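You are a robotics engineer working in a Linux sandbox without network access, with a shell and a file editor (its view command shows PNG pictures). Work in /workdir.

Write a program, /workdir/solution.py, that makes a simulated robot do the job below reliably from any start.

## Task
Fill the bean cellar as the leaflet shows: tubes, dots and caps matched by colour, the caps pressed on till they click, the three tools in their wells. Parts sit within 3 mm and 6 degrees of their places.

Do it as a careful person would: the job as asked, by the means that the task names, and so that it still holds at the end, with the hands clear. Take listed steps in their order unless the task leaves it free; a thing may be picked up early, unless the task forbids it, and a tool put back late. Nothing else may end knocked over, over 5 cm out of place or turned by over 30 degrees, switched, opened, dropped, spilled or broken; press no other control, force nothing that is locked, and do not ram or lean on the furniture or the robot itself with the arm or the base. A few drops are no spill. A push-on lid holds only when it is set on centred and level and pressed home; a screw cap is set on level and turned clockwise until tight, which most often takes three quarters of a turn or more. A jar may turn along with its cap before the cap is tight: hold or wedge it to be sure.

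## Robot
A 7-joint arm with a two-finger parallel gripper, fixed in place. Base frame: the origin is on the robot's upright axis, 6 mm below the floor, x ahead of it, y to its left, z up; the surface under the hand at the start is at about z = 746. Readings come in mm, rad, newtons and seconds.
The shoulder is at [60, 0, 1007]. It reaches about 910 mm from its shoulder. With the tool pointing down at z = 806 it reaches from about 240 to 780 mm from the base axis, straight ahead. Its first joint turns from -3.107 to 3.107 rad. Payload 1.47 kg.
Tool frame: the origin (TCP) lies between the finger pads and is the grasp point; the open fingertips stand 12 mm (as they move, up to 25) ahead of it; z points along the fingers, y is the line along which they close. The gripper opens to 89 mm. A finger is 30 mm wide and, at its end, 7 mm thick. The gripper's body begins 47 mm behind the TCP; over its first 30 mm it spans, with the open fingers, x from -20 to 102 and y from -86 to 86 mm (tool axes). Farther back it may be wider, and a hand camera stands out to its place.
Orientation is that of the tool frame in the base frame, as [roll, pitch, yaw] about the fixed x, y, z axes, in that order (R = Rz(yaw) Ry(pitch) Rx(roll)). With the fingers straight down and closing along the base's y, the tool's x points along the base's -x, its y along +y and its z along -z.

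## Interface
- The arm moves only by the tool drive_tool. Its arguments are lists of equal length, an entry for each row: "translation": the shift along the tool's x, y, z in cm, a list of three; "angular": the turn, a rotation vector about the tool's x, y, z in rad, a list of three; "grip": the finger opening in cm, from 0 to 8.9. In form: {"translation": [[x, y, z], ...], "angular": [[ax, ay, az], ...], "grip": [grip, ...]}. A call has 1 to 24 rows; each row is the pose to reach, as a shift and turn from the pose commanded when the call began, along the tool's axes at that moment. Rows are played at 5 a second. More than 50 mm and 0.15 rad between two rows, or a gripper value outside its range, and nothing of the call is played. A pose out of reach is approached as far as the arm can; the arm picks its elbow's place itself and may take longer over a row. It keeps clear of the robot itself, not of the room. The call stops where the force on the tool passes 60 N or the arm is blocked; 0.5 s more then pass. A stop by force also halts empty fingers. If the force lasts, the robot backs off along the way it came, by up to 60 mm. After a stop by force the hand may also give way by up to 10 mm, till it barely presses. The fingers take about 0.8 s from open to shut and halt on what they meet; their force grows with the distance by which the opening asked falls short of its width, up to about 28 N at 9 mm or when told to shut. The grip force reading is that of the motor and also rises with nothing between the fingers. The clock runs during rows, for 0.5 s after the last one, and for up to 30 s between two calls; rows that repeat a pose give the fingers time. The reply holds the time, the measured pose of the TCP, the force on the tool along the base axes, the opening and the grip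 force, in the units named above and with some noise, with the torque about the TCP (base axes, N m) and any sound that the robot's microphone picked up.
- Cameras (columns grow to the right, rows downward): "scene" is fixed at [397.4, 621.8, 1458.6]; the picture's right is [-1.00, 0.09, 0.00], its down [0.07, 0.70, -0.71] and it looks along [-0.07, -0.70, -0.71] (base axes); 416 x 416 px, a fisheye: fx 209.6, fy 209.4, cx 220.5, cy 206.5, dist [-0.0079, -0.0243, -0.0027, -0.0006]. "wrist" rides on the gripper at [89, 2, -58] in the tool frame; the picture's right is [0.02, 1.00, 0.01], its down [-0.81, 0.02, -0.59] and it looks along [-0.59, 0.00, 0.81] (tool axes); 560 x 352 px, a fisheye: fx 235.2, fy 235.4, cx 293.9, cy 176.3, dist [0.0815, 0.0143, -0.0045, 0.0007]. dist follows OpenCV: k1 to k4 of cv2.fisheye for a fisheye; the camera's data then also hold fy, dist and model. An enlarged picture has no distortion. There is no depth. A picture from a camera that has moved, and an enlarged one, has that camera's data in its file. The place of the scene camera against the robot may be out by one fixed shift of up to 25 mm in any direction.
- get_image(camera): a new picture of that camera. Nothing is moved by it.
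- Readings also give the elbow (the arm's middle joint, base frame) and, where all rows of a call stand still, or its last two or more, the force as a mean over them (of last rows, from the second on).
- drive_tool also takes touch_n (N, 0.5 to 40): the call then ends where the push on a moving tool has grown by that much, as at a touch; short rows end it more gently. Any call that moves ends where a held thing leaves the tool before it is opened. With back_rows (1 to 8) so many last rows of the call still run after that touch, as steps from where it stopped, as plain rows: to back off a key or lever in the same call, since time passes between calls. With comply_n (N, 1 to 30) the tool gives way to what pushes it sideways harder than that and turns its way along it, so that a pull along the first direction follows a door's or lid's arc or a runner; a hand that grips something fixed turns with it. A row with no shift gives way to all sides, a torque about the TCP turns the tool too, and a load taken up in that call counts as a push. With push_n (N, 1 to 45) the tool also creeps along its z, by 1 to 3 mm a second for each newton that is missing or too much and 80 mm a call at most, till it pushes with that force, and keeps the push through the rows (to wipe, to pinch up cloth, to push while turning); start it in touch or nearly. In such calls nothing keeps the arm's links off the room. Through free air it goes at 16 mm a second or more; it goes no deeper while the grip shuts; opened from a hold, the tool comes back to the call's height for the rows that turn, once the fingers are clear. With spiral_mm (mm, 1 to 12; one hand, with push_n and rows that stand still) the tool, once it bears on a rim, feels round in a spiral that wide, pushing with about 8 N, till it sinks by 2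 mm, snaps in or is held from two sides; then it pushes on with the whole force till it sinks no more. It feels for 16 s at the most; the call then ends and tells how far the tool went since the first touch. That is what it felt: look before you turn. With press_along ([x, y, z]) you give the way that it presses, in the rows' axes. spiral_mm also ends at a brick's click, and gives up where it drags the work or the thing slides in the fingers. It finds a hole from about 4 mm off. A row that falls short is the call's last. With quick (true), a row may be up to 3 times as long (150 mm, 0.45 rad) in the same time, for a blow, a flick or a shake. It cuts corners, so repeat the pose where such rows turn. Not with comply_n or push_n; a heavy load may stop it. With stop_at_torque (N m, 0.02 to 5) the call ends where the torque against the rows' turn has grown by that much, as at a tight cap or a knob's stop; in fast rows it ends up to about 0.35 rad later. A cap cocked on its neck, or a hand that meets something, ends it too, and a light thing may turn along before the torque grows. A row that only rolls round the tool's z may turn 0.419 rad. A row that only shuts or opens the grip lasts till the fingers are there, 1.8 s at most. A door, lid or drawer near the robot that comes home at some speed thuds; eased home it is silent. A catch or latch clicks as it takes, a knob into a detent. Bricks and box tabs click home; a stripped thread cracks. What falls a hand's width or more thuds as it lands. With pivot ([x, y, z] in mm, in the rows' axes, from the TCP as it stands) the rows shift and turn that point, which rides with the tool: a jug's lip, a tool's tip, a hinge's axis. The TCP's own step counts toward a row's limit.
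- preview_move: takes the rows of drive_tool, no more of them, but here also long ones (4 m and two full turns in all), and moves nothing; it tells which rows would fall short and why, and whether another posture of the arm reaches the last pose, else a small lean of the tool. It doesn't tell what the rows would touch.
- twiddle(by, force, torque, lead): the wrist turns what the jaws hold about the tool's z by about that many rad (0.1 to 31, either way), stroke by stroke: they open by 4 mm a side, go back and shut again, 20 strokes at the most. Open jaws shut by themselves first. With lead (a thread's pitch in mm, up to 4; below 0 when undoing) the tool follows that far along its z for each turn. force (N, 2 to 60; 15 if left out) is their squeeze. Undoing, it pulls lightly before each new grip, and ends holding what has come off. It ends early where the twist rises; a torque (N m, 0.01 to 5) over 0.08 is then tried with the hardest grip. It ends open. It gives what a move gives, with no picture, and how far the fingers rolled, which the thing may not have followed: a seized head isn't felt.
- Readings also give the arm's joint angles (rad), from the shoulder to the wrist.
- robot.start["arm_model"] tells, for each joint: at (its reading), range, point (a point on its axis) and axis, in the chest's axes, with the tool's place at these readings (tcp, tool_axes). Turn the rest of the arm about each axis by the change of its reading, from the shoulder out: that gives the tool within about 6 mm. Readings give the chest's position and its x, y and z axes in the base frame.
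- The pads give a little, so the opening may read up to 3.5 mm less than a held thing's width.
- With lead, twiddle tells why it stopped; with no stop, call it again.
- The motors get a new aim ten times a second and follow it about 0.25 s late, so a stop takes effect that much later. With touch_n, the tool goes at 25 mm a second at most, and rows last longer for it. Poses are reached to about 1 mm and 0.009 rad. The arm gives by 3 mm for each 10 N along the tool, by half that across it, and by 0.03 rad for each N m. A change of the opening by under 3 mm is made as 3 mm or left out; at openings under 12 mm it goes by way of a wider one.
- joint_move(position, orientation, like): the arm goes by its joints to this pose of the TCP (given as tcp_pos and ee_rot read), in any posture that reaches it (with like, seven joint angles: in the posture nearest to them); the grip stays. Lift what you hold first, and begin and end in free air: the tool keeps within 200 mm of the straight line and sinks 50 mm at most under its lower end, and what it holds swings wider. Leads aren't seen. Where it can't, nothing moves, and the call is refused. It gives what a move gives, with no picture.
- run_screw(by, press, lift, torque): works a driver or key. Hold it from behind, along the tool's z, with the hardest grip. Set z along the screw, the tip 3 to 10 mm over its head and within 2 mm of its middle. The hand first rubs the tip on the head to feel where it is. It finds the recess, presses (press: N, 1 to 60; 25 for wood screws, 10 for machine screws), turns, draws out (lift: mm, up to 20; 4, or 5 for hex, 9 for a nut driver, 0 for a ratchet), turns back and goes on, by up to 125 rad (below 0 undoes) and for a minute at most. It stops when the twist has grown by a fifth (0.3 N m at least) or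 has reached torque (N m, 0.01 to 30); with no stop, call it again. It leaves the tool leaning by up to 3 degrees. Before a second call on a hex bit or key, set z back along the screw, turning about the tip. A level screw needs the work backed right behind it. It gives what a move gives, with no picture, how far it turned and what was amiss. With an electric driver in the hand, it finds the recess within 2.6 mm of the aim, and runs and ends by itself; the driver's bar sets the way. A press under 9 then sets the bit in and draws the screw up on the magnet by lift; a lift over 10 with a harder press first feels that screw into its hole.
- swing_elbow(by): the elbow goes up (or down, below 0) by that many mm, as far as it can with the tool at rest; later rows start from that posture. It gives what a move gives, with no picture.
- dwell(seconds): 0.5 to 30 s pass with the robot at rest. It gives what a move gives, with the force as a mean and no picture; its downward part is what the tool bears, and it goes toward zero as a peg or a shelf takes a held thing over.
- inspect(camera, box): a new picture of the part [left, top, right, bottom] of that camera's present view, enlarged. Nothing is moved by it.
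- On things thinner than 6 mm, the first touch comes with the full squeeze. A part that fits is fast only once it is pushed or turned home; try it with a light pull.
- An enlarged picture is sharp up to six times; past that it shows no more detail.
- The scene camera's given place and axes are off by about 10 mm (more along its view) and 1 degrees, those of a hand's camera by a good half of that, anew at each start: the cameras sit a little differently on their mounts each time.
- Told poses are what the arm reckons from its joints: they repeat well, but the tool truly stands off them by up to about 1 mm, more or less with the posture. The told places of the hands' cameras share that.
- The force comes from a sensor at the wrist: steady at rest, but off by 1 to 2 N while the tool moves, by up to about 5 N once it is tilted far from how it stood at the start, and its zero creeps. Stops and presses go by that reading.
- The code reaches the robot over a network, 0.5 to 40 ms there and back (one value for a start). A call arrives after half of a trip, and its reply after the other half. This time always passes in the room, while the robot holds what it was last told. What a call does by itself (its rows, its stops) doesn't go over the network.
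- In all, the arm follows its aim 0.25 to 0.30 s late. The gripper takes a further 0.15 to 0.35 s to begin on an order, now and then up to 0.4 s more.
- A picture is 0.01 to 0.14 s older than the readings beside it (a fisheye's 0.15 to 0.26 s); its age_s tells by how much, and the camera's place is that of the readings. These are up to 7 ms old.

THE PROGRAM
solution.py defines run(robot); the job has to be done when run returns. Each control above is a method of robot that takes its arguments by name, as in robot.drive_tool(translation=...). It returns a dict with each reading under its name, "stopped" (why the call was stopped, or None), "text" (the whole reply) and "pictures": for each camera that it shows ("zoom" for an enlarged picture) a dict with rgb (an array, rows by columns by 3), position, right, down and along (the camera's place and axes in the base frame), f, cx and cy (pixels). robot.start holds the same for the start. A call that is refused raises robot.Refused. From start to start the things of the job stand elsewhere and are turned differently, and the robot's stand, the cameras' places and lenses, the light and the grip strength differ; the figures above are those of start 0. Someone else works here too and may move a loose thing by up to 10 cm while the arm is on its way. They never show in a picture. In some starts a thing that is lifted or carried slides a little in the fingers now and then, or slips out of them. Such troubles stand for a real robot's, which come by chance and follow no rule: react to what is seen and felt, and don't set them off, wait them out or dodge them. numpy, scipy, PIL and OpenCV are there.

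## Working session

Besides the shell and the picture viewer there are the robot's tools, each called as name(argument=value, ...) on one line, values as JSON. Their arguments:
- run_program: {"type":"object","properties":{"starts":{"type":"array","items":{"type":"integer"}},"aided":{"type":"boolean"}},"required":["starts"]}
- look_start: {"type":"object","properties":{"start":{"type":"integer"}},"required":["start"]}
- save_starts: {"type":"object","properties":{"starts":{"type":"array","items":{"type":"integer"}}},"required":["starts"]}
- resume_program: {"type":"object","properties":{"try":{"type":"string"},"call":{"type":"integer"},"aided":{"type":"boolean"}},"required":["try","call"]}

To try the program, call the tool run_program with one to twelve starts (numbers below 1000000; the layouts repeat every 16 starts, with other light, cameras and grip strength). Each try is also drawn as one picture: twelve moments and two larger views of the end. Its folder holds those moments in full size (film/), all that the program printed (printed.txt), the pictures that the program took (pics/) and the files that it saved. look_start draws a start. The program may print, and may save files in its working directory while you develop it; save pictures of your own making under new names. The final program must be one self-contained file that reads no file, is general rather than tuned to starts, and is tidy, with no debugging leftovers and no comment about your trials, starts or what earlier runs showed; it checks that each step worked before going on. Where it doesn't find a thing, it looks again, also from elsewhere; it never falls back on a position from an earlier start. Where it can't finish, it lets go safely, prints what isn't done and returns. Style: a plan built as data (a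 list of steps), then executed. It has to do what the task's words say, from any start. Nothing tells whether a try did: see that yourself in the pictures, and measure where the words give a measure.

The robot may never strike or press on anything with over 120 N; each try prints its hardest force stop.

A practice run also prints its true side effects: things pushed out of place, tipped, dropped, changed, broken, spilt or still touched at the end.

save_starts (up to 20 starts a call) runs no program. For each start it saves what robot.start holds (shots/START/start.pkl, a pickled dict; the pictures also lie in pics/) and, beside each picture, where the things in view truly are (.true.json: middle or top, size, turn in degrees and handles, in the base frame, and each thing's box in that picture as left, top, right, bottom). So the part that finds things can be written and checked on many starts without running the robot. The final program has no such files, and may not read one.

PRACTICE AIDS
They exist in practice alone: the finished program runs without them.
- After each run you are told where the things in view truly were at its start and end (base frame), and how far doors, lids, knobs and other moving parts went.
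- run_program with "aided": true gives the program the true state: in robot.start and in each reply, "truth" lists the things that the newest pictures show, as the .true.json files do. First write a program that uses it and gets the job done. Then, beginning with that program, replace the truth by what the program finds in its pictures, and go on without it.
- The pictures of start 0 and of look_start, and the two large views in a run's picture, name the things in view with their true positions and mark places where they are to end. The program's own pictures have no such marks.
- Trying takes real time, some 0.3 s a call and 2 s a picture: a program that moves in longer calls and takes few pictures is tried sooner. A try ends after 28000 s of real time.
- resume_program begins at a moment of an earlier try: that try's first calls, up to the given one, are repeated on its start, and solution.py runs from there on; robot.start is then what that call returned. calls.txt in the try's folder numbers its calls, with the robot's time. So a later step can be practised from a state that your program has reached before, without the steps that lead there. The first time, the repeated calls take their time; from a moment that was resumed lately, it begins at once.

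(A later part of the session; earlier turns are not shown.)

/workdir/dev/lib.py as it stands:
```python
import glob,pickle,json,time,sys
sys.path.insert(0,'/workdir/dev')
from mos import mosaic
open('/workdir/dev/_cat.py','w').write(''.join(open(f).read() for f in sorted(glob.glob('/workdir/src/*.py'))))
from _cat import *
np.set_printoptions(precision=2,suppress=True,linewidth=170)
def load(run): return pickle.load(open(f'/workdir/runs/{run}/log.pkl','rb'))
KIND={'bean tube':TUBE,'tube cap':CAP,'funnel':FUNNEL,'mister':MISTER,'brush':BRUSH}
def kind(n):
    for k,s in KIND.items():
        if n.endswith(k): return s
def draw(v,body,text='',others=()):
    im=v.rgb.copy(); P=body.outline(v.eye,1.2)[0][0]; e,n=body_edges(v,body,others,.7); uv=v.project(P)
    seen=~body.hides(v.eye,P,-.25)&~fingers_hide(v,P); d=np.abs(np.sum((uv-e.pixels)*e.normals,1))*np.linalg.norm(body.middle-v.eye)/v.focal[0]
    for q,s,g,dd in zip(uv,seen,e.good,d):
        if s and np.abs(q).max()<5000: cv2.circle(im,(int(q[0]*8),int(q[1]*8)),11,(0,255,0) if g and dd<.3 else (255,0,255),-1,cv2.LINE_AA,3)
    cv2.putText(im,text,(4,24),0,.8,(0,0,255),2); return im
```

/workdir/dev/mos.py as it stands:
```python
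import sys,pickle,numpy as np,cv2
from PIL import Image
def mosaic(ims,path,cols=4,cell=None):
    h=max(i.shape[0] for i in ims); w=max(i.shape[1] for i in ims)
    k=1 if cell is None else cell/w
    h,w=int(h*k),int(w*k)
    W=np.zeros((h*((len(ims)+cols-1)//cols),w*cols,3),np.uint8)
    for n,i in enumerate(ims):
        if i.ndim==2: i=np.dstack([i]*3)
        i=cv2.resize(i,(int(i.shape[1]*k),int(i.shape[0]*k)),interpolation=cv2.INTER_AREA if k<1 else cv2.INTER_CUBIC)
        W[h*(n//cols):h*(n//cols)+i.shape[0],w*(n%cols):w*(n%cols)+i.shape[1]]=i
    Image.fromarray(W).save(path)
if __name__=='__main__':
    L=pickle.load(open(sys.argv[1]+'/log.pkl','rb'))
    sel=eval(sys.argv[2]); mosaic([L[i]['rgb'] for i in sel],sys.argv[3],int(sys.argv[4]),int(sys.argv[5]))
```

```bash
cd /workdir && cat dev/dbg.py dev/mk.sh dev/sub.py dev/showfit.py; ls runs dev; ls runs/012_start36
```

```text
# ======== practice harness (not part of the final program)
import pickle as _pk, traceback as _tb, time as _time
_G = dict(job=None, truth={}, fits=[], scans=[], n=0, clock=0., step=None, ev=[], taps=0, stack=[], drops={}, skip=[], low={}, press=[])
_f = open('trace.txt', 'w')
np.set_printoptions(precision=1, suppress=True, linewidth=200)
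def _log(*a): print('[%d %.0fs]' % (_G['n'], _G['clock']), *a, file=_f, flush=True)
def _ev(t): _G['ev'].append('%d:%s' % (_G['n'], t))
def _name(step):
    return {'tube': '%s bean tube' % step.colour, 'cap': '%s tube cap' % step.colour, 'funnel': 'bean funnel', 'mister': 'bean mister', 'brush': 'grinder brush'}[step.shape.name]
def _tr(step):
    t = _G['truth'].get(_name(step)) if step else None
    return '' if not t else 'T%s/%s' % (np.array(t['centre']).astype(int), t['tilt'])
_enc = lambda b: (b.shape.name, b.scale, b.foot, b.axis, b.hue) if isinstance(b, Body) else ('block', b.top, b.yaw, b.scale)
_pic = lambda view: {k: v for k, v in view.picture.items() if k not in ('rgb', 'covered')}
class _Spy:
    def __init__(s, r): s.r = r; s.start = r.start; s.Refused = r.Refused; s.rng = np.random.default_rng(int(abs(sum(r.start['tcp_pos'])) * 10 + r.start['pictures']['wrist']['f'] * 100))
    def drop(s, kw):
        n = len(kw['grip']); k = int(s.rng.integers(1, n - 4)); g = kw['grip'][0]
        s.r.drive_tool(translation=kw['translation'][:k + 4], angular=kw['angular'][:k + 4], grip=[g] * k + [min(8.9, g + 2.5)] * 4); _G['n'] += 1
        _ev('DROP')
        return s.r.drive_tool(translation=[[0, 0, 0]] * 2, angular=[[0, 0, 0]] * 2, grip=[g] * 2)
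    def __getattr__(s, name):
        def call(**kw):
            _G['n'] += 1
            try:
                if name == 'drive_tool' and _G['stack'][-2:] == ['carry', 'go'] and len(kw['grip']) > 8 and _G['drops'].get(str(_G['step']), 0) > 0:
                    _G['drops'][str(_G['step'])] -= 1; r = s.drop(kw)
                else: r = getattr(s.r, name)(**kw)
            except Exception as e: _log(name, 'REFUSED', e); _ev('REFUSED ' + name); raise
            seen = {t['name']: t for t in r.get('truth') or []}
            for k, t in seen.items():
                o = _G.setdefault('last', {}).get(k); j = _G['job']
                if o and np.linalg.norm(np.subtract(o['centre'], t['centre'])) > 4 and not (j.arm.held and k == _name(_G['step'])):
                    _log('MOVED', k, o['centre'], t['centre'], t['tilt'], 'tcp was', j.arm.position)
                _G['last'][k] = t
            _G['truth'] = seen
            for p in r.get('pictures', {}).values(): p['n'] = _G['n']
            if 'tcp_pos' in r:
                _G['clock'] = r['clock']
                extra = [l[:110] for l in r['text'].split('\n') if not l.startswith(('clock', 'tcp_pos', 'ee_rot', 'contact_f', 'mean f', 'wrist_t', 'grip_w', 'finger_f', 'joint', 'elbow', 'chest'))]
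                extra = [l.replace('the force on the tool changed by as much as was asked', 'TOUCH').split('; the commanded')[0] for l in extra]
                _log('  ', name[:1], len(kw.get('grip', [])), *['%s%s' % (k[0], v) for k, v in kw.items() if k.endswith(('_n', '_mm'))], np.array(r['tcp_pos']), 'F', np.array(r['contact_force']).round().astype(int), 'w', r['grip_width'], *extra, _tr(_G['step']))
                for l in extra:
                    if 'TOUCH' not in l and l != 'heard: snap': _ev(l[:50])
                    if l == 'heard: snap': _G['press'].append(round(max(r['contact_force'][2], _G['job'].arm.force[2])))
            return r
        return call
def _hook(owner, name, after=None, quiet=False):
    old = globals()[name] if owner is None else getattr(owner, name, None)
    if old is None: return
    def new(*a, **k):
        if owner is Job:
            _G['job'] = a[0]
            if name == 'perform': _G['step'] = a[1]
        if after is None and not quiet: _log(name.upper(), *[x for x in a[1:] if isinstance(x, Step)])
        _G['stack'].append(name)
        try: r = old(*a, **k)
        except Trouble as e:
            if not hasattr(e, 'seen'): e.seen = 1; _log('TROUBLE', name, e); _ev('!')
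            raise
        finally: _G['stack'].pop()
        if after: after(r, *a)
        return r
    if owner is None: globals()[name] = new
    else: setattr(owner, name, new)
def _m(r, view, body, frame, nudges, spread, others=()):
    where = [s for s in _G['stack'] if s not in ('work', 'perform', 'take')][-1:] or ['']
    _G['fits'].append(dict(n=_G['n'], where=where[0], step=str(_G['step']), pic=_pic(view), fix=_G['job'].arm.fix, guess=_enc(body), fit=_enc(r[0]), share=r[1], others=[_enc(o) for o in others], truth=_G['truth']))
    _log('measure', where[0], body.shape.name, '%.2f' % r[1], 'd', (r[0].at(body.shape.grip_at) - body.at(body.shape.grip_at)) @ frame, 'ax', np.degrees((r[0].axis - body.axis) @ frame)[:2], 'mid', r[0].middle, '/%.0f' % np.degrees(r[0].lean), _tr(_G['step']))
_hook(None, 'measure', _m)
_hook(None, 'calibrate', lambda r, *a: _log('calibrate', len(a[0]), r[0][:3], np.degrees(r[0][3:]), r[1], r[2]))
_hook(None, 'best_distinct', lambda r, scored, count, *a: count < 10 and _log('best', [('%.2f' % s, b.middle.round().astype(int).tolist(), round(np.degrees(b.lean))) for s, b in r], 'next %.2f' % max([s for s, b in scored if all(np.linalg.norm(b.middle - o.middle) > 30 for _, o in r)] or [0])))
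_hook(Scene, 'scan', lambda r, sc, *a: _G['scans'].append(dict(n=_G['n'], step=str(_G['step']), pics=[_pic(l[0]) for l in r.layers], fix=sc.arm.fix, block=_enc(sc.block), known=[_enc(o) for o in sc.others()], hue=dict(sc.hues), truth=dict(_G.get('last', {})))))
for _n in ('study_block', 'survey', 'seek', 'refind_block'): _hook(Scene, _n)
_hook(Scene, 'go', quiet=True)
for _n in ('perform', 'enter', 'press', 'set_down', 'lay_down', 'drag', 'look_over'): _hook(Job, _n)
for _n in ('work', 'take', 'reach_for', 'carry', 'place', 'line_up'): _hook(Job, _n, quiet=True)
_hook(Job, '__init__', lambda r, j, *a: j.done.extend(s for s in PLAN if _G['skip'] and str(s) not in _G['skip']))
def _held(r, j, *a):
    h = j.arm.held; o = _G.get('held'); _G['held'] = (j.origin, h)
    _log('held', h.foot, '%.1f' % np.degrees(upright_tilt(h)), 'mid', j.arm.in_hand().middle, _tr(_G['step']))
    g = _G['fits'][-1]['guess']; d = np.linalg.norm(g[2] - j.arm.in_hand().foot)
    if d > 2.5: _ev('slid %.0f' % d)
_hook(Job, 'gauge_held', _held)
_hook(Scene, 'follow_block', lambda r, sc, *a: _log('block', r, sc.block.top, '%.2f' % np.degrees(sc.block.yaw)))
_hook(Job, 'depth', lambda r, j, s: (_G.update(taps=_G['taps'] + (r < 3)), _log('depth %.2f' % r, 'off', (j.arm.in_hand().foot - j.mouth(s))[:2] @ j.arm.axes[:2, :2])))
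_hook(Job, 'choose_grasp', lambda r, j, s, *a: r and _log('grasp', np.degrees(Rotation.from_matrix(r.axes).as_euler('xyz')).round(), 'az %.0f' % np.degrees(azimuth(j.scene.bodies[s].foot)), 'open %.0f' % r.opening, 'room %.1f' % j.scene.surroundings(s).room(j.scene.bodies[s].foot + r.offset, r.axes, r.opening)))
_run = run
def run(robot):
    t0 = _time.time()
    try: _run(_Spy(robot))
    except Exception: _log(_tb.format_exc()); print('CRASH', _tb.format_exc()[-300:])
    _pk.dump(_G['fits'], open('fits.pkl', 'wb')); _pk.dump(_G['scans'], open('scans.pkl', 'wb'))
    print('missed taps', _G['taps'], 'snaps', _G['press'], 'real %.0f cpu %.0f' % (_time.time() - t0, _time.process_time()), ' ; '.join(_G['ev'])[:600])
#!/bin/bash
cd /workdir
if [ "$1" = final ]; then cat src/*.py > solution.py; else cat src/*.py dev/dbg.py $1 > solution.py; fi
python3 -m py_compile solution.py && wc -l solution.py
def sub(path, *pairs):
    s=open(path).read()
    for a,b in pairs:
        assert s.count(a)==1,(path,a,s.count(a))
        s=s.replace(a,b)
    open(path,'w').write(s)
def subdef(path, name, new):
    """replace a def (function or method) by name"""
    import re
    s=open(path).read(); L=s.split('\n')
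    i=[k for k,l in enumerate(L) if re.match(r'\s*def %s\('%name,l)]; assert len(i)==1,(name,i); i=i[0]
    ind=len(L[i])-len(L[i].lstrip()); j=i+1
    while j<len(L) and (not L[j].strip() or len(L[j])-len(L[j].lstrip())>ind): j+=1
    k=j
    while not L[k-1].strip(): k-=1
    L[i:(k if new else j)]=new.strip('\n').split('\n') if new else []
    open(path,'w').write('\n'.join(L))
import sys; sys.path.insert(0,'/workdir/dev')
from lib import *
import pickle
from PIL import Image
SH={s.name:s for s in (TUBE,CAP,FUNNEL,MISTER,BRUSH)}
def dec(e): return Block(*e[1:]) if e[0]=='block' else Body(SH[e[0]],*e[1:])
def picfile(run,n):
    ns=[int(l.split()[0]) for l in open(f'/workdir/runs/{run}/calls.txt') if 'inspect' in l or 'get_image' in l]
    fs=sorted([p for p in glob.glob(f'/workdir/runs/{run}/pics/*.png') if not p.split('/')[-1].startswith('000_')],key=lambda p:int(p.split('/')[-1].split('_')[0]))
    assert len(ns)==len(fs),(len(ns),len(fs))
    return fs[ns.index(n)]
def fitview(run,f):
    fn=picfile(run,f['n'])
    return View({**f['pic'],'rgb':np.array(Image.open(fn).convert('RGB'))},f['fix'])
if __name__=='__main__':
    ims=[]
    for a in sys.argv[1:]:
        run,ns=a.split(':'); fits=pickle.load(open(f'/workdir/runs/{run}/fits.pkl','rb'))
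        for n in ns.split(','):
            raw=n.endswith('r'); n=int(n.rstrip('r'))
            f=[f for f in fits if f['n']==n][-1]; v=fitview(run,f)
            ims.append(v.rgb if raw else draw(v,dec(f['fit']),'%.2f'%f['share'],[dec(o) for o in f['others']]))
    mosaic(ims,'/tmp/m.png',min(len(ims),4),400)
dev:
_cat.py
base0.py
c14.npy
capbias.py
dbg.py
exp1.py
exp2.py
exp3.py
exp4.py
fits.pkl
geo1.py
geo2.py
geo3.py
leaf.py
leafrun.py
lib.py
mk.sh
mos.py
showfit.py
sub.py
t1.py
t2.py
t3.py
t4.py
t5.py
t6.py
t7.py

runs:
002_start1
003_start4
004_start14
005_start12
005_start16
005_start19
005_start20
005_start22
005_start25
006_start2
007_start22
008_start22
009_start0
009_start6
010_start1007
010_start33
010_start51
010_start5530
011_start0
011_start6
012_start35
012_start36
012_start37
012_start39
012_start40
012_start41
calls.txt
film
film.png
fits.pkl
pics
printed.txt
scans.pkl
solution.py
trace.txt
```

```bash
cd /workdir && grep -v "^  measure\|^  held" runs/012_start39/trace.txt | cut -c1-260 | head -60
```

```text
[0 0s] STUDY_BLOCK
[1 1s]    d 1 [ 220.3  484.7 1075.7] F [0 0 0] w 88.7 
[2 4s]    j 0 [ 204.6  436.5 1086.2] F [0 0 0] w 88.7 
[3 6s]    d 8 [ 164.6  468.9 1085.9] F [0 1 0] w 88.7 
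[5 10s]    d 14 [412.5 251.8 980.7] F [0 1 0] w 88.7 
[7 14s]    d 17 [466.8 368.4 980.8] F [0 0 0] w 88.7 
[9 17s]    d 13 [516.4 290.8 898.3] F [0 0 0] w 88.7 
[11 22s]    d 20 [456.  338.4 899.1] F [0 0 0] w 88.7 
[13 26s]    d 17 [481.1 272.6 898.5] F [0 0 0] w 88.7 
[15 29s]    d 16 [441.5 375.2 899.3] F [0 0 0] w 88.7 
[17 33s]    d 14 [406.7 357.3 987.7] F [0 0 1] w 88.7 
[18 33s] calibrate 7 [-1.  -2.5 -2.6] [ 0.3 -0.3 -0.2] Block(top=array([477.8, 323.8, 779.8]), yaw=np.float64(-1.0093376592388879), scale=np.float64(0.950160705843952)) 0.26590863824726524
[18 33s] calibrate 7 [-1.  -2.5 -2.6] [ 0.3 -0.3 -0.2] Block(top=array([477.8, 323.8, 779.8]), yaw=np.float64(-1.009276195904257), scale=np.float64(0.9501208181537729)) 0.26483671968867806
[18 33s] SURVEY
[19 35s]    d 3 [ 407.5  356.8 1057. ] F [0 0 1] w 88.7 
[20 39s]    j 0 [ 535.6  -67.3 1056.7] F [0 0 1] w 88.7 
[21 40s]    d 6 [ 495.4  -61.6 1057.4] F [0 0 1] w 88.7 
[23 43s]    d 11 [ 652.1   95.7 1056.3] F [0 0 1] w 88.7 
[25 46s]    d 11 [ 463.2  174.9 1056.2] F [0 0 0] w 88.7 
[27 49s]    d 10 [ 501.4  342.8 1056.6] F [0 1 0] w 88.7 
[29 51s]    d 10 [ 311.7  359.8 1057. ] F [0 1 0] w 88.7 
[31 54s]    d 11 [ 271.8  561.6 1056.8] F [0 1 0] w 88.7 
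[33 55s]    d 1 [ 271.9  561.4 1056.7] F [0 1 0] w 88.7 
[34 57s]    j 0 [  89.6  478.4 1056.7] F [0 1 0] w 88.7 
[35 59s]    d 6 [  86.8  439.7 1057. ] F [0 1 0] w 88.7 
[36 59s] best [('0.71', [197, 441, 766], 0), ('0.70', [134, 435, 766], 0), ('0.64', [137, 486, 766], 0), ('0.62', [225, 345, 766], 0), ('0.33', [238, 406, 766], 0), ('0.30', [187, 396, 766], 0)] next 0.27
[36 59s] best [('0.55', [264, 522, 773], 0)] next 0.21
[36 59s] best [('0.55', [621, 36, 786], 0), ('0.51', [586, 86, 786], 0), ('0.47', [551, 139, 786], 0), ('0.41', [188, 636, 786], 0), ('0.36', [641, 124, 786], 0), ('0.36', [676, 73, 786], 0)] next 0.19
[36 59s] best [('0.20', [485, 75, 779], 0)] next 0.16
[36 59s] best [('0.54', [538, -3, 784], 0)] next 0.26
[36 59s] PERFORM red tube
[36 59s] grasp [180.   0.  -5.] az 4 open 43 room 11.9
[37 69s]    d 24 [622.4  38.  974. ] F [0 0 0] w 42.8 T[620  35 789]/0
[38 70s]    d 1 [622.3  38.3 974.1] F [0 0 0] w 42.8 T[620  35 789]/0
[39 71s]    d 5 [622.2  37.5 890.2] F [0 0 0] w 42.8 T[620  35 789]/0
[40 71s] measure reach_for tube 0.86 d [-1.2 -1.7  2.6] ax [ 0.2 -0.1] mid [619.6  34.1 788.7] /0 T[620  35 789]/0
[41 74s]    d 7 t5 [621.4  35.9 868.4] F [0 0 0] w 42.8 T[620  35 789]/0
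[41 74s] TROUBLE reach_for something was in the way
[41 74s] PERFORM red tube
[41 74s] grasp [-180.    0.   38.] az 3 open 43 room 11.7
[42 75s]    d 4 [620.4  36.  974.1] F [0 0 0] w 42.8 T[620  35 789]/0
[43 78s]    d 11 [621.2  35.9 974.5] F [0 0 0] w 42.8 T[620  35 789]/0
[44 79s]    d 5 [621.3  35.8 889.9] F [0 0 0] w 42.8 T[620  35 789]/0
[45 79s] measure reach_for tube 0.93 d [ 0.5  0.1 -0. ] ax [ 0.2 -0. ] mid [619.9  34.1 788.4] /0 T[620  35 789]/0
[46 82s]    d 7 t5 [622.2  35.5 867.9] F [0 0 0] w 42.8 T[620  35 789]/0
[46 82s] TROUBLE reach_for something was in the way
[46 82s] PERFORM red tube
[46 82s] grasp [180.   0. -48.] az 3 open 43 room 13.6
[47 83s]    d 4 [621.8  36.  974.3] F [0 0 0] w 42.8 T[620  35 789]/0
[48 87s]    d 17 [621.7  36.3 974.1] F [0 0 0] w 42.8 T[620  35 789]/0
[49 89s]    d 5 [622.6  36.  889.9] F [0 0 0] w 42.8 T[620  35 789]/0
[50 89s] measure reach_for tube 0.90 d [-0.5  0.4  0.2] ax [ 0.  -0.1] mid [619.5  34.5 788.5] /0 T[620  35 789]/0
[51 91s]    d 7 t5 [621.7  36.1 868. ] F [0 0 0] w 42.8 T[620  35 789]/0
[51 91s] TROUBLE reach_for something was in the way
[51 91s] PERFORM red tube
[51 91s] grasp [-180.   -0.   81.] az 4 open 43 room 16.2
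[52 93s]    d 4 [621.1  36.4 974.2] F [0 0 0] w 42.8 T[620  35 789]/0
[53 98s]    d 23 [621.4  36.3 974.1] F [0 0 0] w 42.8 T[620  35 789]/0
[54 99s]    d 5 [621.3  36.7 889.7] F [0 0 0] w 42.8 T[620  35 789]/0
[55 99s] measure reach_for tube 0.91 d [ 1.  -0.3  0.1] ax [0.1 0.1] mid [620.4  34.3 788.5] /0 T[620  35 789]/0
```

```bash
cd /workdir && for r in 011_start0 011_start6 012_start35 012_start36 012_start37 012_start40 012_start41; do echo $r; grep "depth" runs/$r/trace.txt | sed 's/.*depth //; s/ off//' | tr '\n' ';' | tr -s ' '; echo; done; sed -n 30,45p runs/012_start39/calls.txt | cut -c1-200
```

```text
011_start0
5.86 [0.1 0.4];5.08 [ 0.3 -0.3];5.69 [0.2 0.5];5.38 [0. 0.2];5.47 [ 0.4 -0.3];4.99 [0. 0.2];4.86 [-0.1 0.5];0.69 [ 0.1 -0.6];1.43 [-0. 0.1];0.93 [ 0.8 -0.9];1.52 [ 0.1 -0.2];1.53 [-0.5 -0.4];5.13 [-0.5 0.4];1.25 [-0. -0.5];1.44 [ 0. -0.3];0.43 [ 1.2 -0.4];1.33 [-0.4 -0.8];5.14 [-1.6 -0. ];1.38 [-0.2 -0.6];1.28 [0.4 0.1];1.58 [ 0.1 -0.5];1.48 [ 0.4 -0.4];5.38 [-0.6 -0.7];1.35 [ 0.1 -0.1];1.48 [-0.3 -0.4];0.38 [1.1 0. ];0.97 [-0.2 -1.2];4.47 [-0.6 0.3];1.04 [ 0.5 -0.6];4.75 [-1. 0.2];0.73 [ 0.2 -0.1];5.03 [0.3 0.2];5.35 [0.2 0.1];4.55 [0.3 0.6];
011_start6
4.66 [-0.1 0.1];4.76 [-0.1 0.1];5.81 [ 0.6 -0.2];5.46 [0.3 0.4];4.80 [0.4 0.4];5.42 [0.2 0.3];5.24 [0.2 0.6];1.18 [-0.2 -0.1];1.16 [0.2 0.1];0.56 [ 1.3 -0.4];0.66 [ 0.1 -0.8];0.96 [-0. -0.5];4.46 [-0.8 0.6];1.56 [ 0.3 -0.2];1.68 [-0.3 0.1];0.08 [ 1.6 -0.5];0.98 [-0.5 -1. ];1.58 [-0.4 0.1];1.49 [-0.7 -0.4];0.88 [0.1 0.8];1.08 [0. 0.7];11.58 [-0.1 -0.3];1.22 [-0.1 0.1];0.88 [ 0.5 -0.5];0.28 [ 1.2 -0.2];0.97 [ 0.2 -0.6];4.78 [-0.7 -0.4];0.57 [ 0.5 -0.6];5.03 [-0.1 0.4];5.41 [-0.2 0.1];0.63 [0.4 0.1];5.56 [-0.2 -0.3];4.94 [-0.2 0.3];5.02 [0.1 0.2];
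012_start35
1.62 [0.3 0.5];4.32 [-0.6 -0.8];5.27 [ 0.2 -0.4];1.84 [0.6 0.2];4.24 [-0.5 -0.4];5.14 [-0.4 -0.3];5.20 [-0.2 0.2];5.51 [-0.4 0.7];0.94 [ 0.4 -0.1];4.44 [-0.9 0.3];5.04 [-0.3 0.2];5.26 [ 0.7 -0.2];5.28 [-0.1 -0.1];1.13 [0.4 0.1];4.23 [-0.8 0.3];5.78 [-0. 0.1];5.89 [0.5 0.4];4.01 [ 0.7 -0.3];5.24 [-0. -0.3];
012_start36
5.20 [ 0.2 -0.9];5.41 [ 0.3 -0.7];4.49 [0.2 0.4];4.57 [-0. -0.1];4.40 [-0.3 -0.5];
012_start37
4.96 [ 0.2 -0.4];5.78 [0.3 0.1];4.82 [ 0.6 -0.4];5.17 [0.4 0.5];1.71 [0.6 0.1];4.51 [-0.4 -1. ];
012_start40
4.95 [-0.2 0.1];1.81 [-0. -0.1];4.31 [-0.8 -0.5];5.67 [ 0.4 -0.3];5.30 [-0.4 -0.1];5.43 [ 0. -0.2];5.00 [ 0.4 -0.3];0.70 [ 0.5 -0.3];5.09 [-1. -0.];
012_start41
1.39 [0.6 0.2];5.29 [-0.7 -0.1];5.06 [ 0.2 -0. ];5.30 [ 0.5 -0.5];5.08 [-0.1 -0.1];4.90 [ 0.2 -0. ];4.72 [-0.2 0.5];1.05 [-0.2 -0.7];5.55 [-0.6 0.4];4.94 [-0.2 0.2];
30 51.2 s get_image
31 54.0 s drive_tool
32 54.0 s get_image
33 54.8 s drive_tool
34 57.1 s joint_move
35 58.9 s drive_tool
36 58.9 s get_image
37 68.8 s drive_tool
38 69.5 s drive_tool
39 71.1 s drive_tool
40 71.1 s inspect
41 73.6 s drive_tool
42 75.0 s drive_tool
43 77.8 s drive_tool
44 79.4 s drive_tool
45 79.4 s inspect
```

```bash
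cd /workdir && awk '/PERFORM orange tube/,/PERFORM yellow tube/' runs/012_start35/trace.txt | cut -c1-200; grep -n "TROUBLE\|MOVED" runs/012_start35/trace.txt | cut -c1-200
```

```text
[54 99s] PERFORM orange tube
[54 99s] grasp [180.   0.  36.] az 36 open 46 room 34.7
[55 101s]    d 3 [364.7 -63.7 973.6] F [0 0 0] w 41.7 T[458 285 790]/0
[56 105s]    d 16 [456.5 287.  971.3] F [0 0 0] w 45.6 T[458 285 790]/0
[57 106s]    d 5 [456.2 286.4 887.3] F [ 0 -1  0] w 45.6 T[458 285 790]/0
[58 106s] measure reach_for tube 0.88 d [ 0.9 -0.4 -2.2] ax [ 0.  -0.1] mid [457.9 286.1 789.9] /0 T[458 285 790]/0
[59 108s]    d 6 t5 [457.8 286.1 870.4] F [0 0 0] w 45.6 T[458 285 790]/0
[60 111s]    d 12 t5 [457.4 286.2 824.1] F [0 0 0] w 45.6 T[458 285 790]/0
[61 111s] measure reach_for tube 0.89 d [ 0.  -0.4 -0.4] ax [0.1 0. ] mid [457.8 285.6 789.2] /0 T[458 285 790]/0
[62 114s]    d 2 [457.5 286.2 824.3] F [0 0 0] w 31.6 T[458 286 790]/0
[63 115s]    d 3 [457.6 286.4 844.8] F [ 0  0 -1] w 31.6 T[458 286 811]/0
[64 116s]    d 5 [456.5 286.2 972.9] F [ 0  0 -1] w 31.6 T[457 286 939]/0
[65 120s]    d 16 [411.6 -76.7 972.4] F [ 0  0 -1] w 31.6 T[411 -77 938]/0
[66 120s] measure gauge_held tube 0.83 d [-0.3 -0.3  0. ] ax [-0.2 -0.3] mid [411.6 -77.  937.7] /0 T[411 -77 938]/0
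[66 120s] held [ 0.6 -0.  81.1] -0.4 mid [411.6 -77.  937.7] T[411 -77 938]/0
[67 120s] block True [ 473.2 -123.8  785.4] -14.89
[68 122s]    d 1 [412.9 -76.4 954.4] F [0 0 0] w 31.6 T[413 -77 920]/0
[69 126s]    d 18 t5 [412.1 -76.6 874.3] F [0 0 0] w 31.6 T[412 -77 840]/0
[69 126s] ENTER orange tube
[70 126s] measure gauge_held tube 0.67 d [-9.6 -0.  -9.6] ax [-10.    0.3] mid [407.6 -75.9 830.5] /10 T[412 -77 840]/0
[70 126s] held [ 0.2  0.3 81.1] -0.2 mid [411.9 -77.  839.7] T[412 -77 840]/0
[70 126s] block True [ 472.8 -123.9  785.4] -14.89
[71 128s]    d 1 [411.7 -76.5 868.2] F [0 0 0] w 31.6 T[411 -77 834]/0
[72 130s]    d 9 t2.5 [412.  -76.3 861.2] F [0 0 0] w 31.6 T[412 -77 827]/0
[72 130s] depth 5.27 off [ 0.2 -0.4]
[73 135s]    d 21 t4 [412.2 -76.3 836.9] F [0 0 0] w 31.6 stopped in row 19: TOUCH T[412 -77 803]/0
[74 136s]    d 2 [412.2 -76.3 836.9] F [0 0 0] w 41.7 T[412 -77 803]/0
[75 138s]    d 7 [411.9 -76.  904.3] F [0 0 0] w 41.7 T[412 -77 803]/0
[76 138s] measure place tube 0.93 d [ 0.2  0.3 -0.2] ax [-0. -0.] mid [411.8 -76.7 802.1] /0 T[412 -77 803]/0
[76 138s] PERFORM yellow tube
256:[206 344s] MOVED orange tube cap [448.0, -467.0, 770.0] [519.0, -453.0, 770.0] 0 tcp was [ 450.3 -466.9  888.1]
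259:[207 348s] TROUBLE reach_for it is no longer where it was
```

```bash
cd /workdir && grep "calibrate\|best" runs/012_start36/trace.txt | head -8 | cut -c1-260; awk '/PERFORM blue tube/,0' runs/012_start36/trace.txt | cut -c1-200 | head -90
```

```text
[15 30s] calibrate 6 [ 3.7  2.5 11.3] [-0.6 -0.1 -0.4] Block(top=array([539.8, 378.7, 783. ]), yaw=np.float64(0.15228880657012145), scale=np.float64(0.9304714395593193)) 0.22037907441192944
[15 30s] calibrate 7 [ 3.3  2.9 11.2] [-0.5 -0.  -0.5] Block(top=array([539.8, 378.8, 783.1]), yaw=np.float64(0.15498408246821835), scale=np.float64(0.930279364252103)) 0.24089034300736767
[29 51s] best [('0.78', [629, 203, 770], 0), ('0.77', [692, 148, 770], 0), ('0.74', [628, 111, 770], 0), ('0.69', [598, 149, 770], 0), ('0.69', [749, 140, 770], 0), ('0.66', [712, 86, 770], 0)] next 0.31
[29 51s] best [('0.63', [754, 241, 776], 0)] next 0.12
[29 51s] best [('0.50', [234, 658, 789], 0), ('0.49', [322, 667, 789], 0), ('0.46', [339, 579, 789], 0), ('0.44', [374, 635, 789], 0), ('0.43', [389, 547, 789], 0), ('0.37', [495, 636, 789], 0)] next 0.13
[29 51s] best [('0.36', [170, 581, 783], 0)] next 0.17
[29 51s] best [('0.60', [330, 480, 787], 0)] next 0.27
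[166 285s] best [('0.52', [338, 580, 804], 178), ('0.47', [338, 579, 790], 0), ('0.16', [330, 584, 816], 15)] next 0.07
[118 206s] PERFORM blue tube
[118 206s] grasp [-180.  -11.   64.] az 64 open 42 room 30.6
[119 207s]    d 3 [552.5 407.6 976.9] F [0 0 0] w 37.3 T[374 634 792]/0
[120 211s]    d 13 [373.  633.2 976.2] F [0 0 0] w 42.2 T[374 634 792]/0
[121 212s]    d 5 [372.6 633.5 893.7] F [0 0 0] w 42.2 T[374 634 792]/0
[122 212s] measure reach_for tube 0.90 d [ 0.9 -1.7  2.3] ax [0.1 0. ] mid [374.4 633.3 791.7] /0 T[374 634 792]/0
[123 214s]    d 7 t5 [374.2 632.2 871.1] F [0 0 0] w 42.2 T[374 634 792]/0
[124 217s]    d 11 t5 [374.2 631.9 828.4] F [0 0 0] w 42.2 T[374 634 792]/0
[125 217s] measure reach_for tube 0.92 d [ 0.1 -0.2  0.3] ax [0.2 0. ] mid [374.4 633.  791.8] /0 T[374 634 792]/0
[126 219s]    d 2 [374.2 632.  828.6] F [0 0 0] w 28.1 T[375 634 792]/0
[127 220s]    d 3 [374.  631.6 848.9] F [0 0 0] w 28.1 T[375 633 812]/0
[128 222s]    d 5 [374.  631.9 976.5] F [0 0 0] w 28.1 T[374 633 939]/0
[129 225s]    d 13 [596.7 413.5 976.1] F [0 0 0] w 28.1 T[598 414 939]/0
[130 225s] measure gauge_held tube 0.64 d [ -7.2  -0.3 -13.3] ax [-7.9  0.4] mid [593.9 412.4 926. ] /8 T[598 414 939]/0
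[130 225s] held [-14.7   0.7  76.6] 11.8 mid [598.  412.9 939. ] T[598 414 939]/0
[131 225s] block True [539.9 378.7 783.1] 8.88
[132 227s]    d 1 [596.5 414.1 953.9] F [0 0 0] w 28.1 T[598 414 917]/1
[133 232s]    d 19 t5 [596.5 415.  869.3] F [0 0 0] w 28.1 T[598 415 832]/0
[133 232s] ENTER blue tube
[134 232s] measure gauge_held tube 0.60 d [ -8.4  -0.  -13.5] ax [-7.5  0.3] mid [593.1 413.7 818.9] /8 T[598 415 832]/0
[134 232s] held [-14.8   0.9  76.6] 11.7 mid [597.8 414.4 832.3] T[598 415 832]/0
[134 232s] block True [539.9 378.3 783.1] 8.85
[135 233s]    d 1 [596.4 414.2 862.7] F [ 0  0 -1] w 28.1 T[598 415 826]/0
[136 236s]    d 9 t2.5 [596.6 414.7 856.7] F [0 0 0] w 28.1 T[598 415 819]/0
[136 236s] depth 4.40 off [-0.3 -0.5]
[137 240s]    d 19 t4 [597.2 414.3 835.2] F [0 0 0] w 28.1 stopped in row 18: TOUCH T[598 415 798]/0
[138 241s]    d 2 [597.2 414.3 835.1] F [1 0 0] w 38.3 T[598 415 798]/0
[139 243s]    d 7 [596.6 414.1 905.8] F [ 0  0 -1] w 38.3 T[598 415 798]/0
[140 243s] measure place tube 0.88 d [ 0.1 -0.2 -0.6] ax [-0.  0.] mid [598.1 413.5 797.4] /0 T[598 415 798]/0
[140 243s] PERFORM purple tube
[140 243s] grasp [-180.    0.   64.] az 64 open 42 room 65.8
[141 244s]    d 3 [596.8 413.7 975.7] F [ 0  0 -1] w 38.3 T[339 579 792]/0
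[142 246s]    d 1 [596.9 413.6 975.7] F [0 0 0] w 41.6 T[339 579 792]/0
[143 249s]    d 13 [338.6 579.1 975.7] F [0 0 0] w 41.6 T[339 579 792]/0
[144 251s]    d 5 [338.3 578.9 891.3] F [1 0 0] w 41.6 T[339 579 792]/0
[145 251s] measure reach_for tube 0.90 d [ 0.9 -0.7  2.5] ax [ 0.2 -0. ] mid [339.3 578.6 791.8] /0 T[339 579 792]/0
[146 253s]    d 7 t5 [339.2 578.3 868.4] F [0 0 0] w 41.6 T[339 579 792]/0
[147 256s]    d 11 t5 [339.  578.5 825.4] F [0 0 0] w 41.6 T[339 579 792]/0
[148 256s] measure reach_for tube 0.89 d [0.  0.1 0.5] ax [0.3 0.1] mid [339.1 578.5 792. ] /0 T[339 579 792]/0
[149 258s]    d 2 [339.  578.5 825.6] F [0 0 0] w 28.1 T[339 579 792]/0
[150 259s]    d 3 [339.2 578.9 845.5] F [ 0  0 -1] w 28.1 T[339 579 812]/0
[150 259s] TROUBLE carry there is no room for the hand at its place
[150 259s] PERFORM purple tube
[150 259s] TROUBLE carry there is no room for the hand at its place
[150 259s] SET_DOWN
[151 260s]    d 5 [338.4 578.7 975.4] F [ 0  0 -1] w 28.1 T[338 579 941]/0
[152 262s]    d 6 [338.6 578.8 975.9] F [ 0  0 -1] w 28.1 T[339 579 942]/0
[153 267s]    d 24 t3 [338.8 578.9 858.4] F [0 0 0] w 28.1 T[339 579 824]/0
[154 269s]    d 5 t3 [339.  578.2 833.6] F [ 0  0 -1] w 28.1 T[339 579 800]/0
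[155 272s]    d 24 t2 [338.8 579.  825.4] F [0 0 0] w 28.1 stopped in row 12: TOUCH T[339 579 792]/0
[156 273s]    d 2 [338.8 579.  825.5] F [0 0 0] w 38.3 T[339 579 792]/0
[157 275s]    d 8 [338.9 578.6 906.1] F [ 0  0 -1] w 38.3 T[339 579 792]/0
[157 275s] PERFORM purple tube
[157 275s] SEEK purple tube
[158 276s]    d 3 [338.4 578.  975.7] F [ 0  0 -1] w 38.3 T[339 579 792]/0
[159 277s]    d 1 [338.5 578.  975.7] F [ 0  0 -1] w 38.3 T[339 579 792]/0
[160 280s]    d 10 [435.2 494.4 976.3] F [0 1 1] w 38.3 T[339 579 792]/0
[162 282s]    d 9 [281.8 459.3 975.6] F [0 1 0] w 38.3 T[339 579 792]/0
[164 283s]    d 1 [281.9 459.4 975.8] F [-1  1  1] w 38.3 T[339 579 792]/0
[165 285s]    d 9 [212.8 600.7 976.1] F [0 1 1] w 38.3 T[339 579 792]/0
[166 285s] best [('0.52', [338, 580, 804], 178), ('0.47', [338, 579, 790], 0), ('0.16', [330, 584, 816], 15)] next 0.07
[167 294s]    d 8 [289.7 516.2 976. ] F [0 1 1] w 38.3 T[339 579 792]/0
[168 295s]    d 3 [289.1 516.2 953.1] F [0 1 1] w 38.3 T[339 579 792]/0
[169 295s] measure seek tube 0.91 d [ 1.  -1.6 -2.1] ax [ 1.6 -6.2] mid [338.7 578.7 805.9] /176 T[339 579 792]/0
[169 295s] measure seek tube 0.67 d [-0.2 -2.4  3.5] ax [-2.  -6.1] mid [339.1 579.5 792.7] /4 T[339 579 792]/0
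[169 295s] grasp [-178.  -61.   54.] az 64 open 42 room 13.0
[170 297s]    d 1 [288.6 516.  975.9] F [0 0 0] w 38.3 T[339 579 792]/0
[171 298s]    d 1 [289.4 516.5 976. ] F [0 1 1] w 41.6 T[339 579 792]/0
[172 300s]    d 10 [332.3 568.6 976.4] F [-1  2  2] w 41.6 T[339 579 792]/0
[173 302s]    d 5 [331.9 567.7 892.7] F [-1  1  2] w 41.6 T[339 579 792]/0
[174 302s] measure reach_for tube 0.00 d [ 1.5  3.  -4.5] ax [ 0. -0.] mid [337.5 575.2 810.1] /176 T[339 579 792]/0
[174 302s] TROUBLE reach_for it is no longer where it was
[174 302s] PERFORM purple tube
[174 302s] SEEK purple tube
[175 303s]    d 3 [331.7 568.  976. ] F [-1  2  2] w 41.6 T[339 579 792]/0
[176 306s]    d 9 [428.5 485.6 976.3] F [-1  1  0] w 41.6 T[339 579 792]/0
[178 308s]    d 9 [275.9 450.9 976. ] F [-1  1  1] w 41.6 T[339 579 792]/0
[180 310s]    d 9 [206.7 591.6 976. ] F [0 1 1] w 41.6 T[339 579 792]/0
[181 310s] best [('0.46', [338, 580, 790], 0), ('0.44', [338, 580, 803], 178), ('0.18', [332, 582, 823], 180)] next 0.06
[182 319s]    d 8 [289.5 515.9 975.7] F [-1  1  1] w 41.6 T[339 579 792]/0
[183 320s]    d 4 [289.1 516.1 939.3] F [0 1 1] w 41.6 T[339 579 792]/0
[184 320s] measure seek tube 0.84 d [ 0.7 -0.9  1.3] ax [0.  0.1] mid [338.8 578.5 791.2] /0 T[339 579 792]/0
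[184 320s] measure seek tube 0.00 d [1.5 4.5 4.5] ax [-5. -5.] mid [331.4 575.8 800.1] /173 T[339 579 792]/0
[184 320s] grasp [-180.    0.  107.] az 64 open 42 room 65.0
[185 322s]    d 2 [289.3 516.2 976. ] F [0 1 1] w 41.6 T[339 579 792]/0
[186 325s]    d 13 [338.2 578.5 976.2] F [0 0 0] w 41.6 T[339 579 792]/0
[187 326s]    d 5 [339.  578.8 892. ] F [0 0 0] w 41.6 T[339 579 792]/0
[188 326s] measure reach_for tube 0.84 d [0.3 0.2 0.1] ax [0.2 0. ] mid [339.  578.8 791.6] /0 T[339 579 792]/0
[189 329s]    d 7 t5 [339.1 579.  868.3] F [0 0 0] w 41.6 T[339 579 792]/0
[190 332s]    d 11 t5 [338.8 579.  825.7] F [0 0 0] w 41.6 T[339 579 792]/0
```

```bash
cd /workdir && cat dev/t7.py dev/lib.py | head -120; python3 - <<'E'
import json,glob,numpy as np
for s in range(16):
    T={}
    for f in glob.glob(f'shots/{s}/pics/*.true.json'):
        d=json.load(open(f))
        for t in (d if isinstance(d,list) else d.get('things',d)): T[t['name']]=t
    b=[t for n,t in T.items() if 'cellar' in n and 'leaflet' not in n]
    r=lambda c:np.hypot(c[0]-60,c[1])
    print(s,[(t['name'],t['centre'],t.get('turn'),round(r(t['centre']))) for t in b][:1],'rmax parts',round(max(r(t['centre']) for n,t in T.items() if any(k in n for k in('bean tube','tube cap','funnel','mister','brush')))),'rmin',round(min(r(t['centre']) for n,t in T.items() if any(k in n for k in('bean tube','tube cap','funnel','mister','brush')))))
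E
```

```text
from lib import *
import types
for run in ['005_start16','005_start19','005_start25','005_start12','005_start20']:
    L=load(run); T=L[0]['all']; fix,b=pickle.load(open(f'runs/{run}/cal.pkl','rb')); V=[]
    for p in L:
        if p['tag']=='survey':
            a=types.SimpleNamespace(position=p['tcp'],axes=p['R'],width=p['width'],fix=fix); V.append(Arm.view_of(a,p))
    t0=time.time(); sc=Scene(types.SimpleNamespace(held=None)); sc.block=Block(b.top,b.yaw,b.scale); sc.holes=dict(zip(COLOURS,HOLES))
    sc.scan=lambda *a: Survey(V,sc.others()); sc.survey()
    print(run,' '.join('%s%s:%.0f/%.0f'%(str(s)[:2],s.shape.name[0],np.linalg.norm((B.middle-t)[:2]),(B.middle-t)[2]) for s,B in sc.bodies.items() for t in [[t['centre'] for n,t in T.items() if kind(n) is s.shape and n.startswith(s.colour or '')][0]]),'%.0fs'%(time.time()-t0))
    j=Job.__new__(Job); j.scene=sc; j.tried=collections.defaultdict(list); t0=time.time()
    print('   ',[round(float(j.choose_grasp(s).cost)) for s in PLAN],'%.1fs'%(time.time()-t0))
s=PLAN[-1]; B=sc.bodies.pop(s); t0=time.time(); print(B.middle,[(c.middle,c.lean) for c in sc.candidates(s,*sc.scan_round(B.middle))],time.time()-t0)
import glob,pickle,json,time,sys
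sys.path.insert(0,'/workdir/dev')
from mos import mosaic
open('/workdir/dev/_cat.py','w').write(''.join(open(f).read() for f in sorted(glob.glob('/workdir/src/*.py'))))
from _cat import *
np.set_printoptions(precision=2,suppress=True,linewidth=170)
def load(run): return pickle.load(open(f'/workdir/runs/{run}/log.pkl','rb'))
KIND={'bean tube':TUBE,'tube cap':CAP,'funnel':FUNNEL,'mister':MISTER,'brush':BRUSH}
def kind(n):
    for k,s in KIND.items():
        if n.endswith(k): return s
def draw(v,body,text='',others=()):
    im=v.rgb.copy(); P=body.outline(v.eye,1.2)[0][0]; e,n=body_edges(v,body,others,.7); uv=v.project(P)
    seen=~body.hides(v.eye,P,-.25)&~fingers_hide(v,P); d=np.abs(np.sum((uv-e.pixels)*e.normals,1))*np.linalg.norm(body.middle-v.eye)/v.focal[0]
    for q,s,g,dd in zip(uv,seen,e.good,d):
        if s and np.abs(q).max()<5000: cv2.circle(im,(int(q[0]*8),int(q[1]*8)),11,(0,255,0) if g and dd<.3 else (255,0,255),-1,cv2.LINE_AA,3)
    cv2.putText(im,text,(4,24),0,.8,(0,0,255),2); return im
0 [('bean cellar block', [515.0, 309.0, 767.0], None, 550)] rmax parts 707 rmin 439
1 [('bean cellar block', [482.0, 363.0, 761.0], None, 557)] rmax parts 730 rmin 522
2 [('bean cellar block', [396.0, 279.0, 753.0], None, 437)] rmax parts 672 rmin 424
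3 [('bean cellar block', [473.0, -124.0, 765.0], None, 431)] rmax parts 668 rmin 324
4 [('bean cellar block', [540.0, 379.0, 765.0], None, 612)] rmax parts 772 rmin 551
5 [('bean cellar block', [552.0, 301.0, 763.0], None, 577)] rmax parts 765 rmin 456
6 [('bean cellar block', [480.0, 198.0, 757.0], None, 464)] rmax parts 800 rmin 366
7 [('bean cellar block', [478.0, 323.0, 761.0], None, 528)] rmax parts 648 rmin 382
8 [('bean cellar block', [461.0, -303.0, 762.0], None, 503)] rmax parts 691 rmin 326
9 [('bean cellar block', [406.0, 279.0, 755.0], None, 444)] rmax parts 663 rmin 386
10 [('bean cellar block', [463.0, 231.0, 751.0], None, 465)] rmax parts 720 rmin 379
11 [('bean cellar block', [486.0, 291.0, 755.0], None, 516)] rmax parts 680 rmin 455
12 [('bean cellar block', [504.0, 389.0, 761.0], None, 590)] rmax parts 683 rmin 447
13 [('bean cellar block', [596.0, 263.0, 769.0], None, 597)] rmax parts 777 rmin 475
14 [('bean cellar block', [457.0, 268.0, 770.0], None, 479)] rmax parts 655 rmin 447
15 [('bean cellar block', [494.0, 203.0, 758.0], None, 479)] rmax parts 704 rmin 334
```

```bash
cd /workdir && awk '/^\[190 /,0' runs/012_start36/trace.txt | grep -v "   d [0-9]* \[" | cut -c1-200 | head -90; cat runs/012_start36/printed.txt | cut -c1-300
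```

```text
[190 332s]    d 11 t5 [338.8 579.  825.7] F [0 0 0] w 41.6 T[339 579 792]/0
[191 332s] measure reach_for tube 0.91 d [0.3 0.4 0.6] ax [0.1 0.2] mid [339.3 579.1 792.1] /0 T[339 579 792]/0
[193 335s] TROUBLE carry there is no room for the hand at its place
[193 335s] PERFORM purple tube
[193 335s] TROUBLE carry there is no room for the hand at its place
[193 335s] SET_DOWN
[196 344s]    d 24 t3 [338.8 579.1 858.1] F [ 0  0 -1] w 28.1 T[339 579 824]/0
[197 345s]    d 5 t3 [338.8 579.6 833.6] F [0 0 0] w 28.1 T[339 580 799]/0
[198 348s]    d 24 t2 [338.7 579.5 825.9] F [0 0 0] w 28.1 stopped in row 11: TOUCH T[339 580 792]/0
[200 351s] PERFORM purple tube
[200 351s] SEEK purple tube
[208 361s] best [('0.50', [339, 581, 805], 178), ('0.47', [338, 579, 790], 0), ('0.15', [336, 575, 813], 11)] next 0.07
[212 371s] measure seek tube 0.94 d [ 0.5 -1.5 -0.8] ax [ 1.4 -6.2] mid [338.7 579.4 806.1] /176 T[339 580 792]/0
[212 371s] measure seek tube 0.68 d [ 0.2 -1.4  0.1] ax [-0.2 -3.8] mid [339.1 580.2 790.6] /1 T[339 580 792]/0
[212 371s] grasp [173. -59. 139.] az 64 open 42 room 17.7
[217 380s] measure reach_for tube 0.00 d [-4.5 -4.5 -4.5] ax [-5. -0.] mid [339.8 584.  810.8] /173 T[339 580 792]/0
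[217 380s] TROUBLE reach_for it is no longer where it was
[217 380s] PERFORM purple tube
[217 380s] SEEK purple tube
[225 391s] best [('0.53', [339, 580, 805], 178), ('0.48', [339, 580, 791], 0), ('0.16', [336, 572, 821], 17)] next 0.06
[229 403s] measure seek tube 0.99 d [ 1.  -0.3 -0.3] ax [ 5.2 -4.7] mid [337.3 578.2 805.6] /174 T[339 580 792]/0
[229 403s] measure seek tube 0.70 d [-0.2 -1.8  1.1] ax [-1.5 -6.1] mid [339.1 580.2 791.8] /4 T[339 580 792]/0
[229 403s] grasp [-172.  -61.  -29.] az 65 open 42 room 22.7
[234 412s] measure reach_for tube 0.00 d [-1.5  4.5  3. ] ax [ 0. -0.] mid [335.3 582.5 802.5] /174 T[339 580 792]/0
[234 412s] TROUBLE reach_for it is no longer where it was
[234 412s] PERFORM purple tube
[234 412s] SEEK purple tube
[242 422s] best [('0.50', [338, 580, 805], 178), ('0.47', [338, 580, 791], 2), ('nan', [334, 571, 820], 160)] next 0.07
[245 432s] measure seek tube 0.93 d [ 1.1 -2.1 -0.4] ax [ 1.5 -6.4] mid [338.7 579.2 805.7] /176 T[339 580 792]/0
[245 432s] measure seek tube 0.69 d [ 0.2 -1.9  1.3] ax [-1.7 -6.1] mid [339.1 580.1 792. ] /4 T[339 580 792]/0
[245 432s] grasp [-176.   22.   -3.] az 64 open 42 room 52.0
[250 440s] measure reach_for tube 0.93 d [ 0.7  1.2 -1.8] ax [1.1 4. ] mid [339.2 579.3 807.5] /180 T[339 580 792]/0
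[251 442s]    d 4 t5 [340.5 578.7 891. ] F [0 0 0] w 41.6 T[339 580 792]/0
[252 445s]    d 11 t5 [340.7 578.6 850.7] F [0 0 0] w 41.6 T[339 580 792]/0
[253 445s] measure reach_for tube 0.92 d [-0.  -0.   0.3] ax [ 0.  -0.1] mid [339.2 579.3 807.2] /180 T[339 580 792]/0
[255 448s] LAY_DOWN purple tube
[255 448s] SET_DOWN
[258 459s]    d 24 t3 [304.6 557.1 858.1] F [-1  1  2] w 28.1 T[353 592 857]/90
[259 463s]    d 14 t3 [305.5 558.2 789.8] F [-1  1  1] w 28.1 T[354 593 788]/90
[260 465s]    d 24 t2 [305.4 557.8 783.8] F [-1  1  2] w 28.1 stopped in row 8: TOUCH T[354 593 782]/90
[261 465s] MOVED purple bean tube [354.0, 593.0, 782.0] [356.0, 593.0, 775.0] 90 tcp was [305.4 557.8 783.8]
purple tube, attempt 1: there is no room for the hand at its place
purple tube, attempt 2: there is no room for the hand at its place
solution.py:570: RuntimeWarning: invalid value encountered in divide
  return np.sum(agree * seen * view.shows(pixels), 1) / seen.sum(1)
purple tube, attempt 3: it is no longer where it was
purple tube, attempt 4: there is no room for the hand at its place
purple tube, attempt 5: there is no room for the hand at its place
purple tube, attempt 6: it is no longer where it was
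purple tube, attempt 7: it is no longer where it was
Not done: purple tube, red cap, orange cap, yellow cap, green cap, blue cap, purple cap, funnel, mister, brush
missed taps 0 snaps [] real 785 cpu 66 150:! ; 150:! ; 174:! ; 193:! ; 193:! ; 217:! ; 234:!
```

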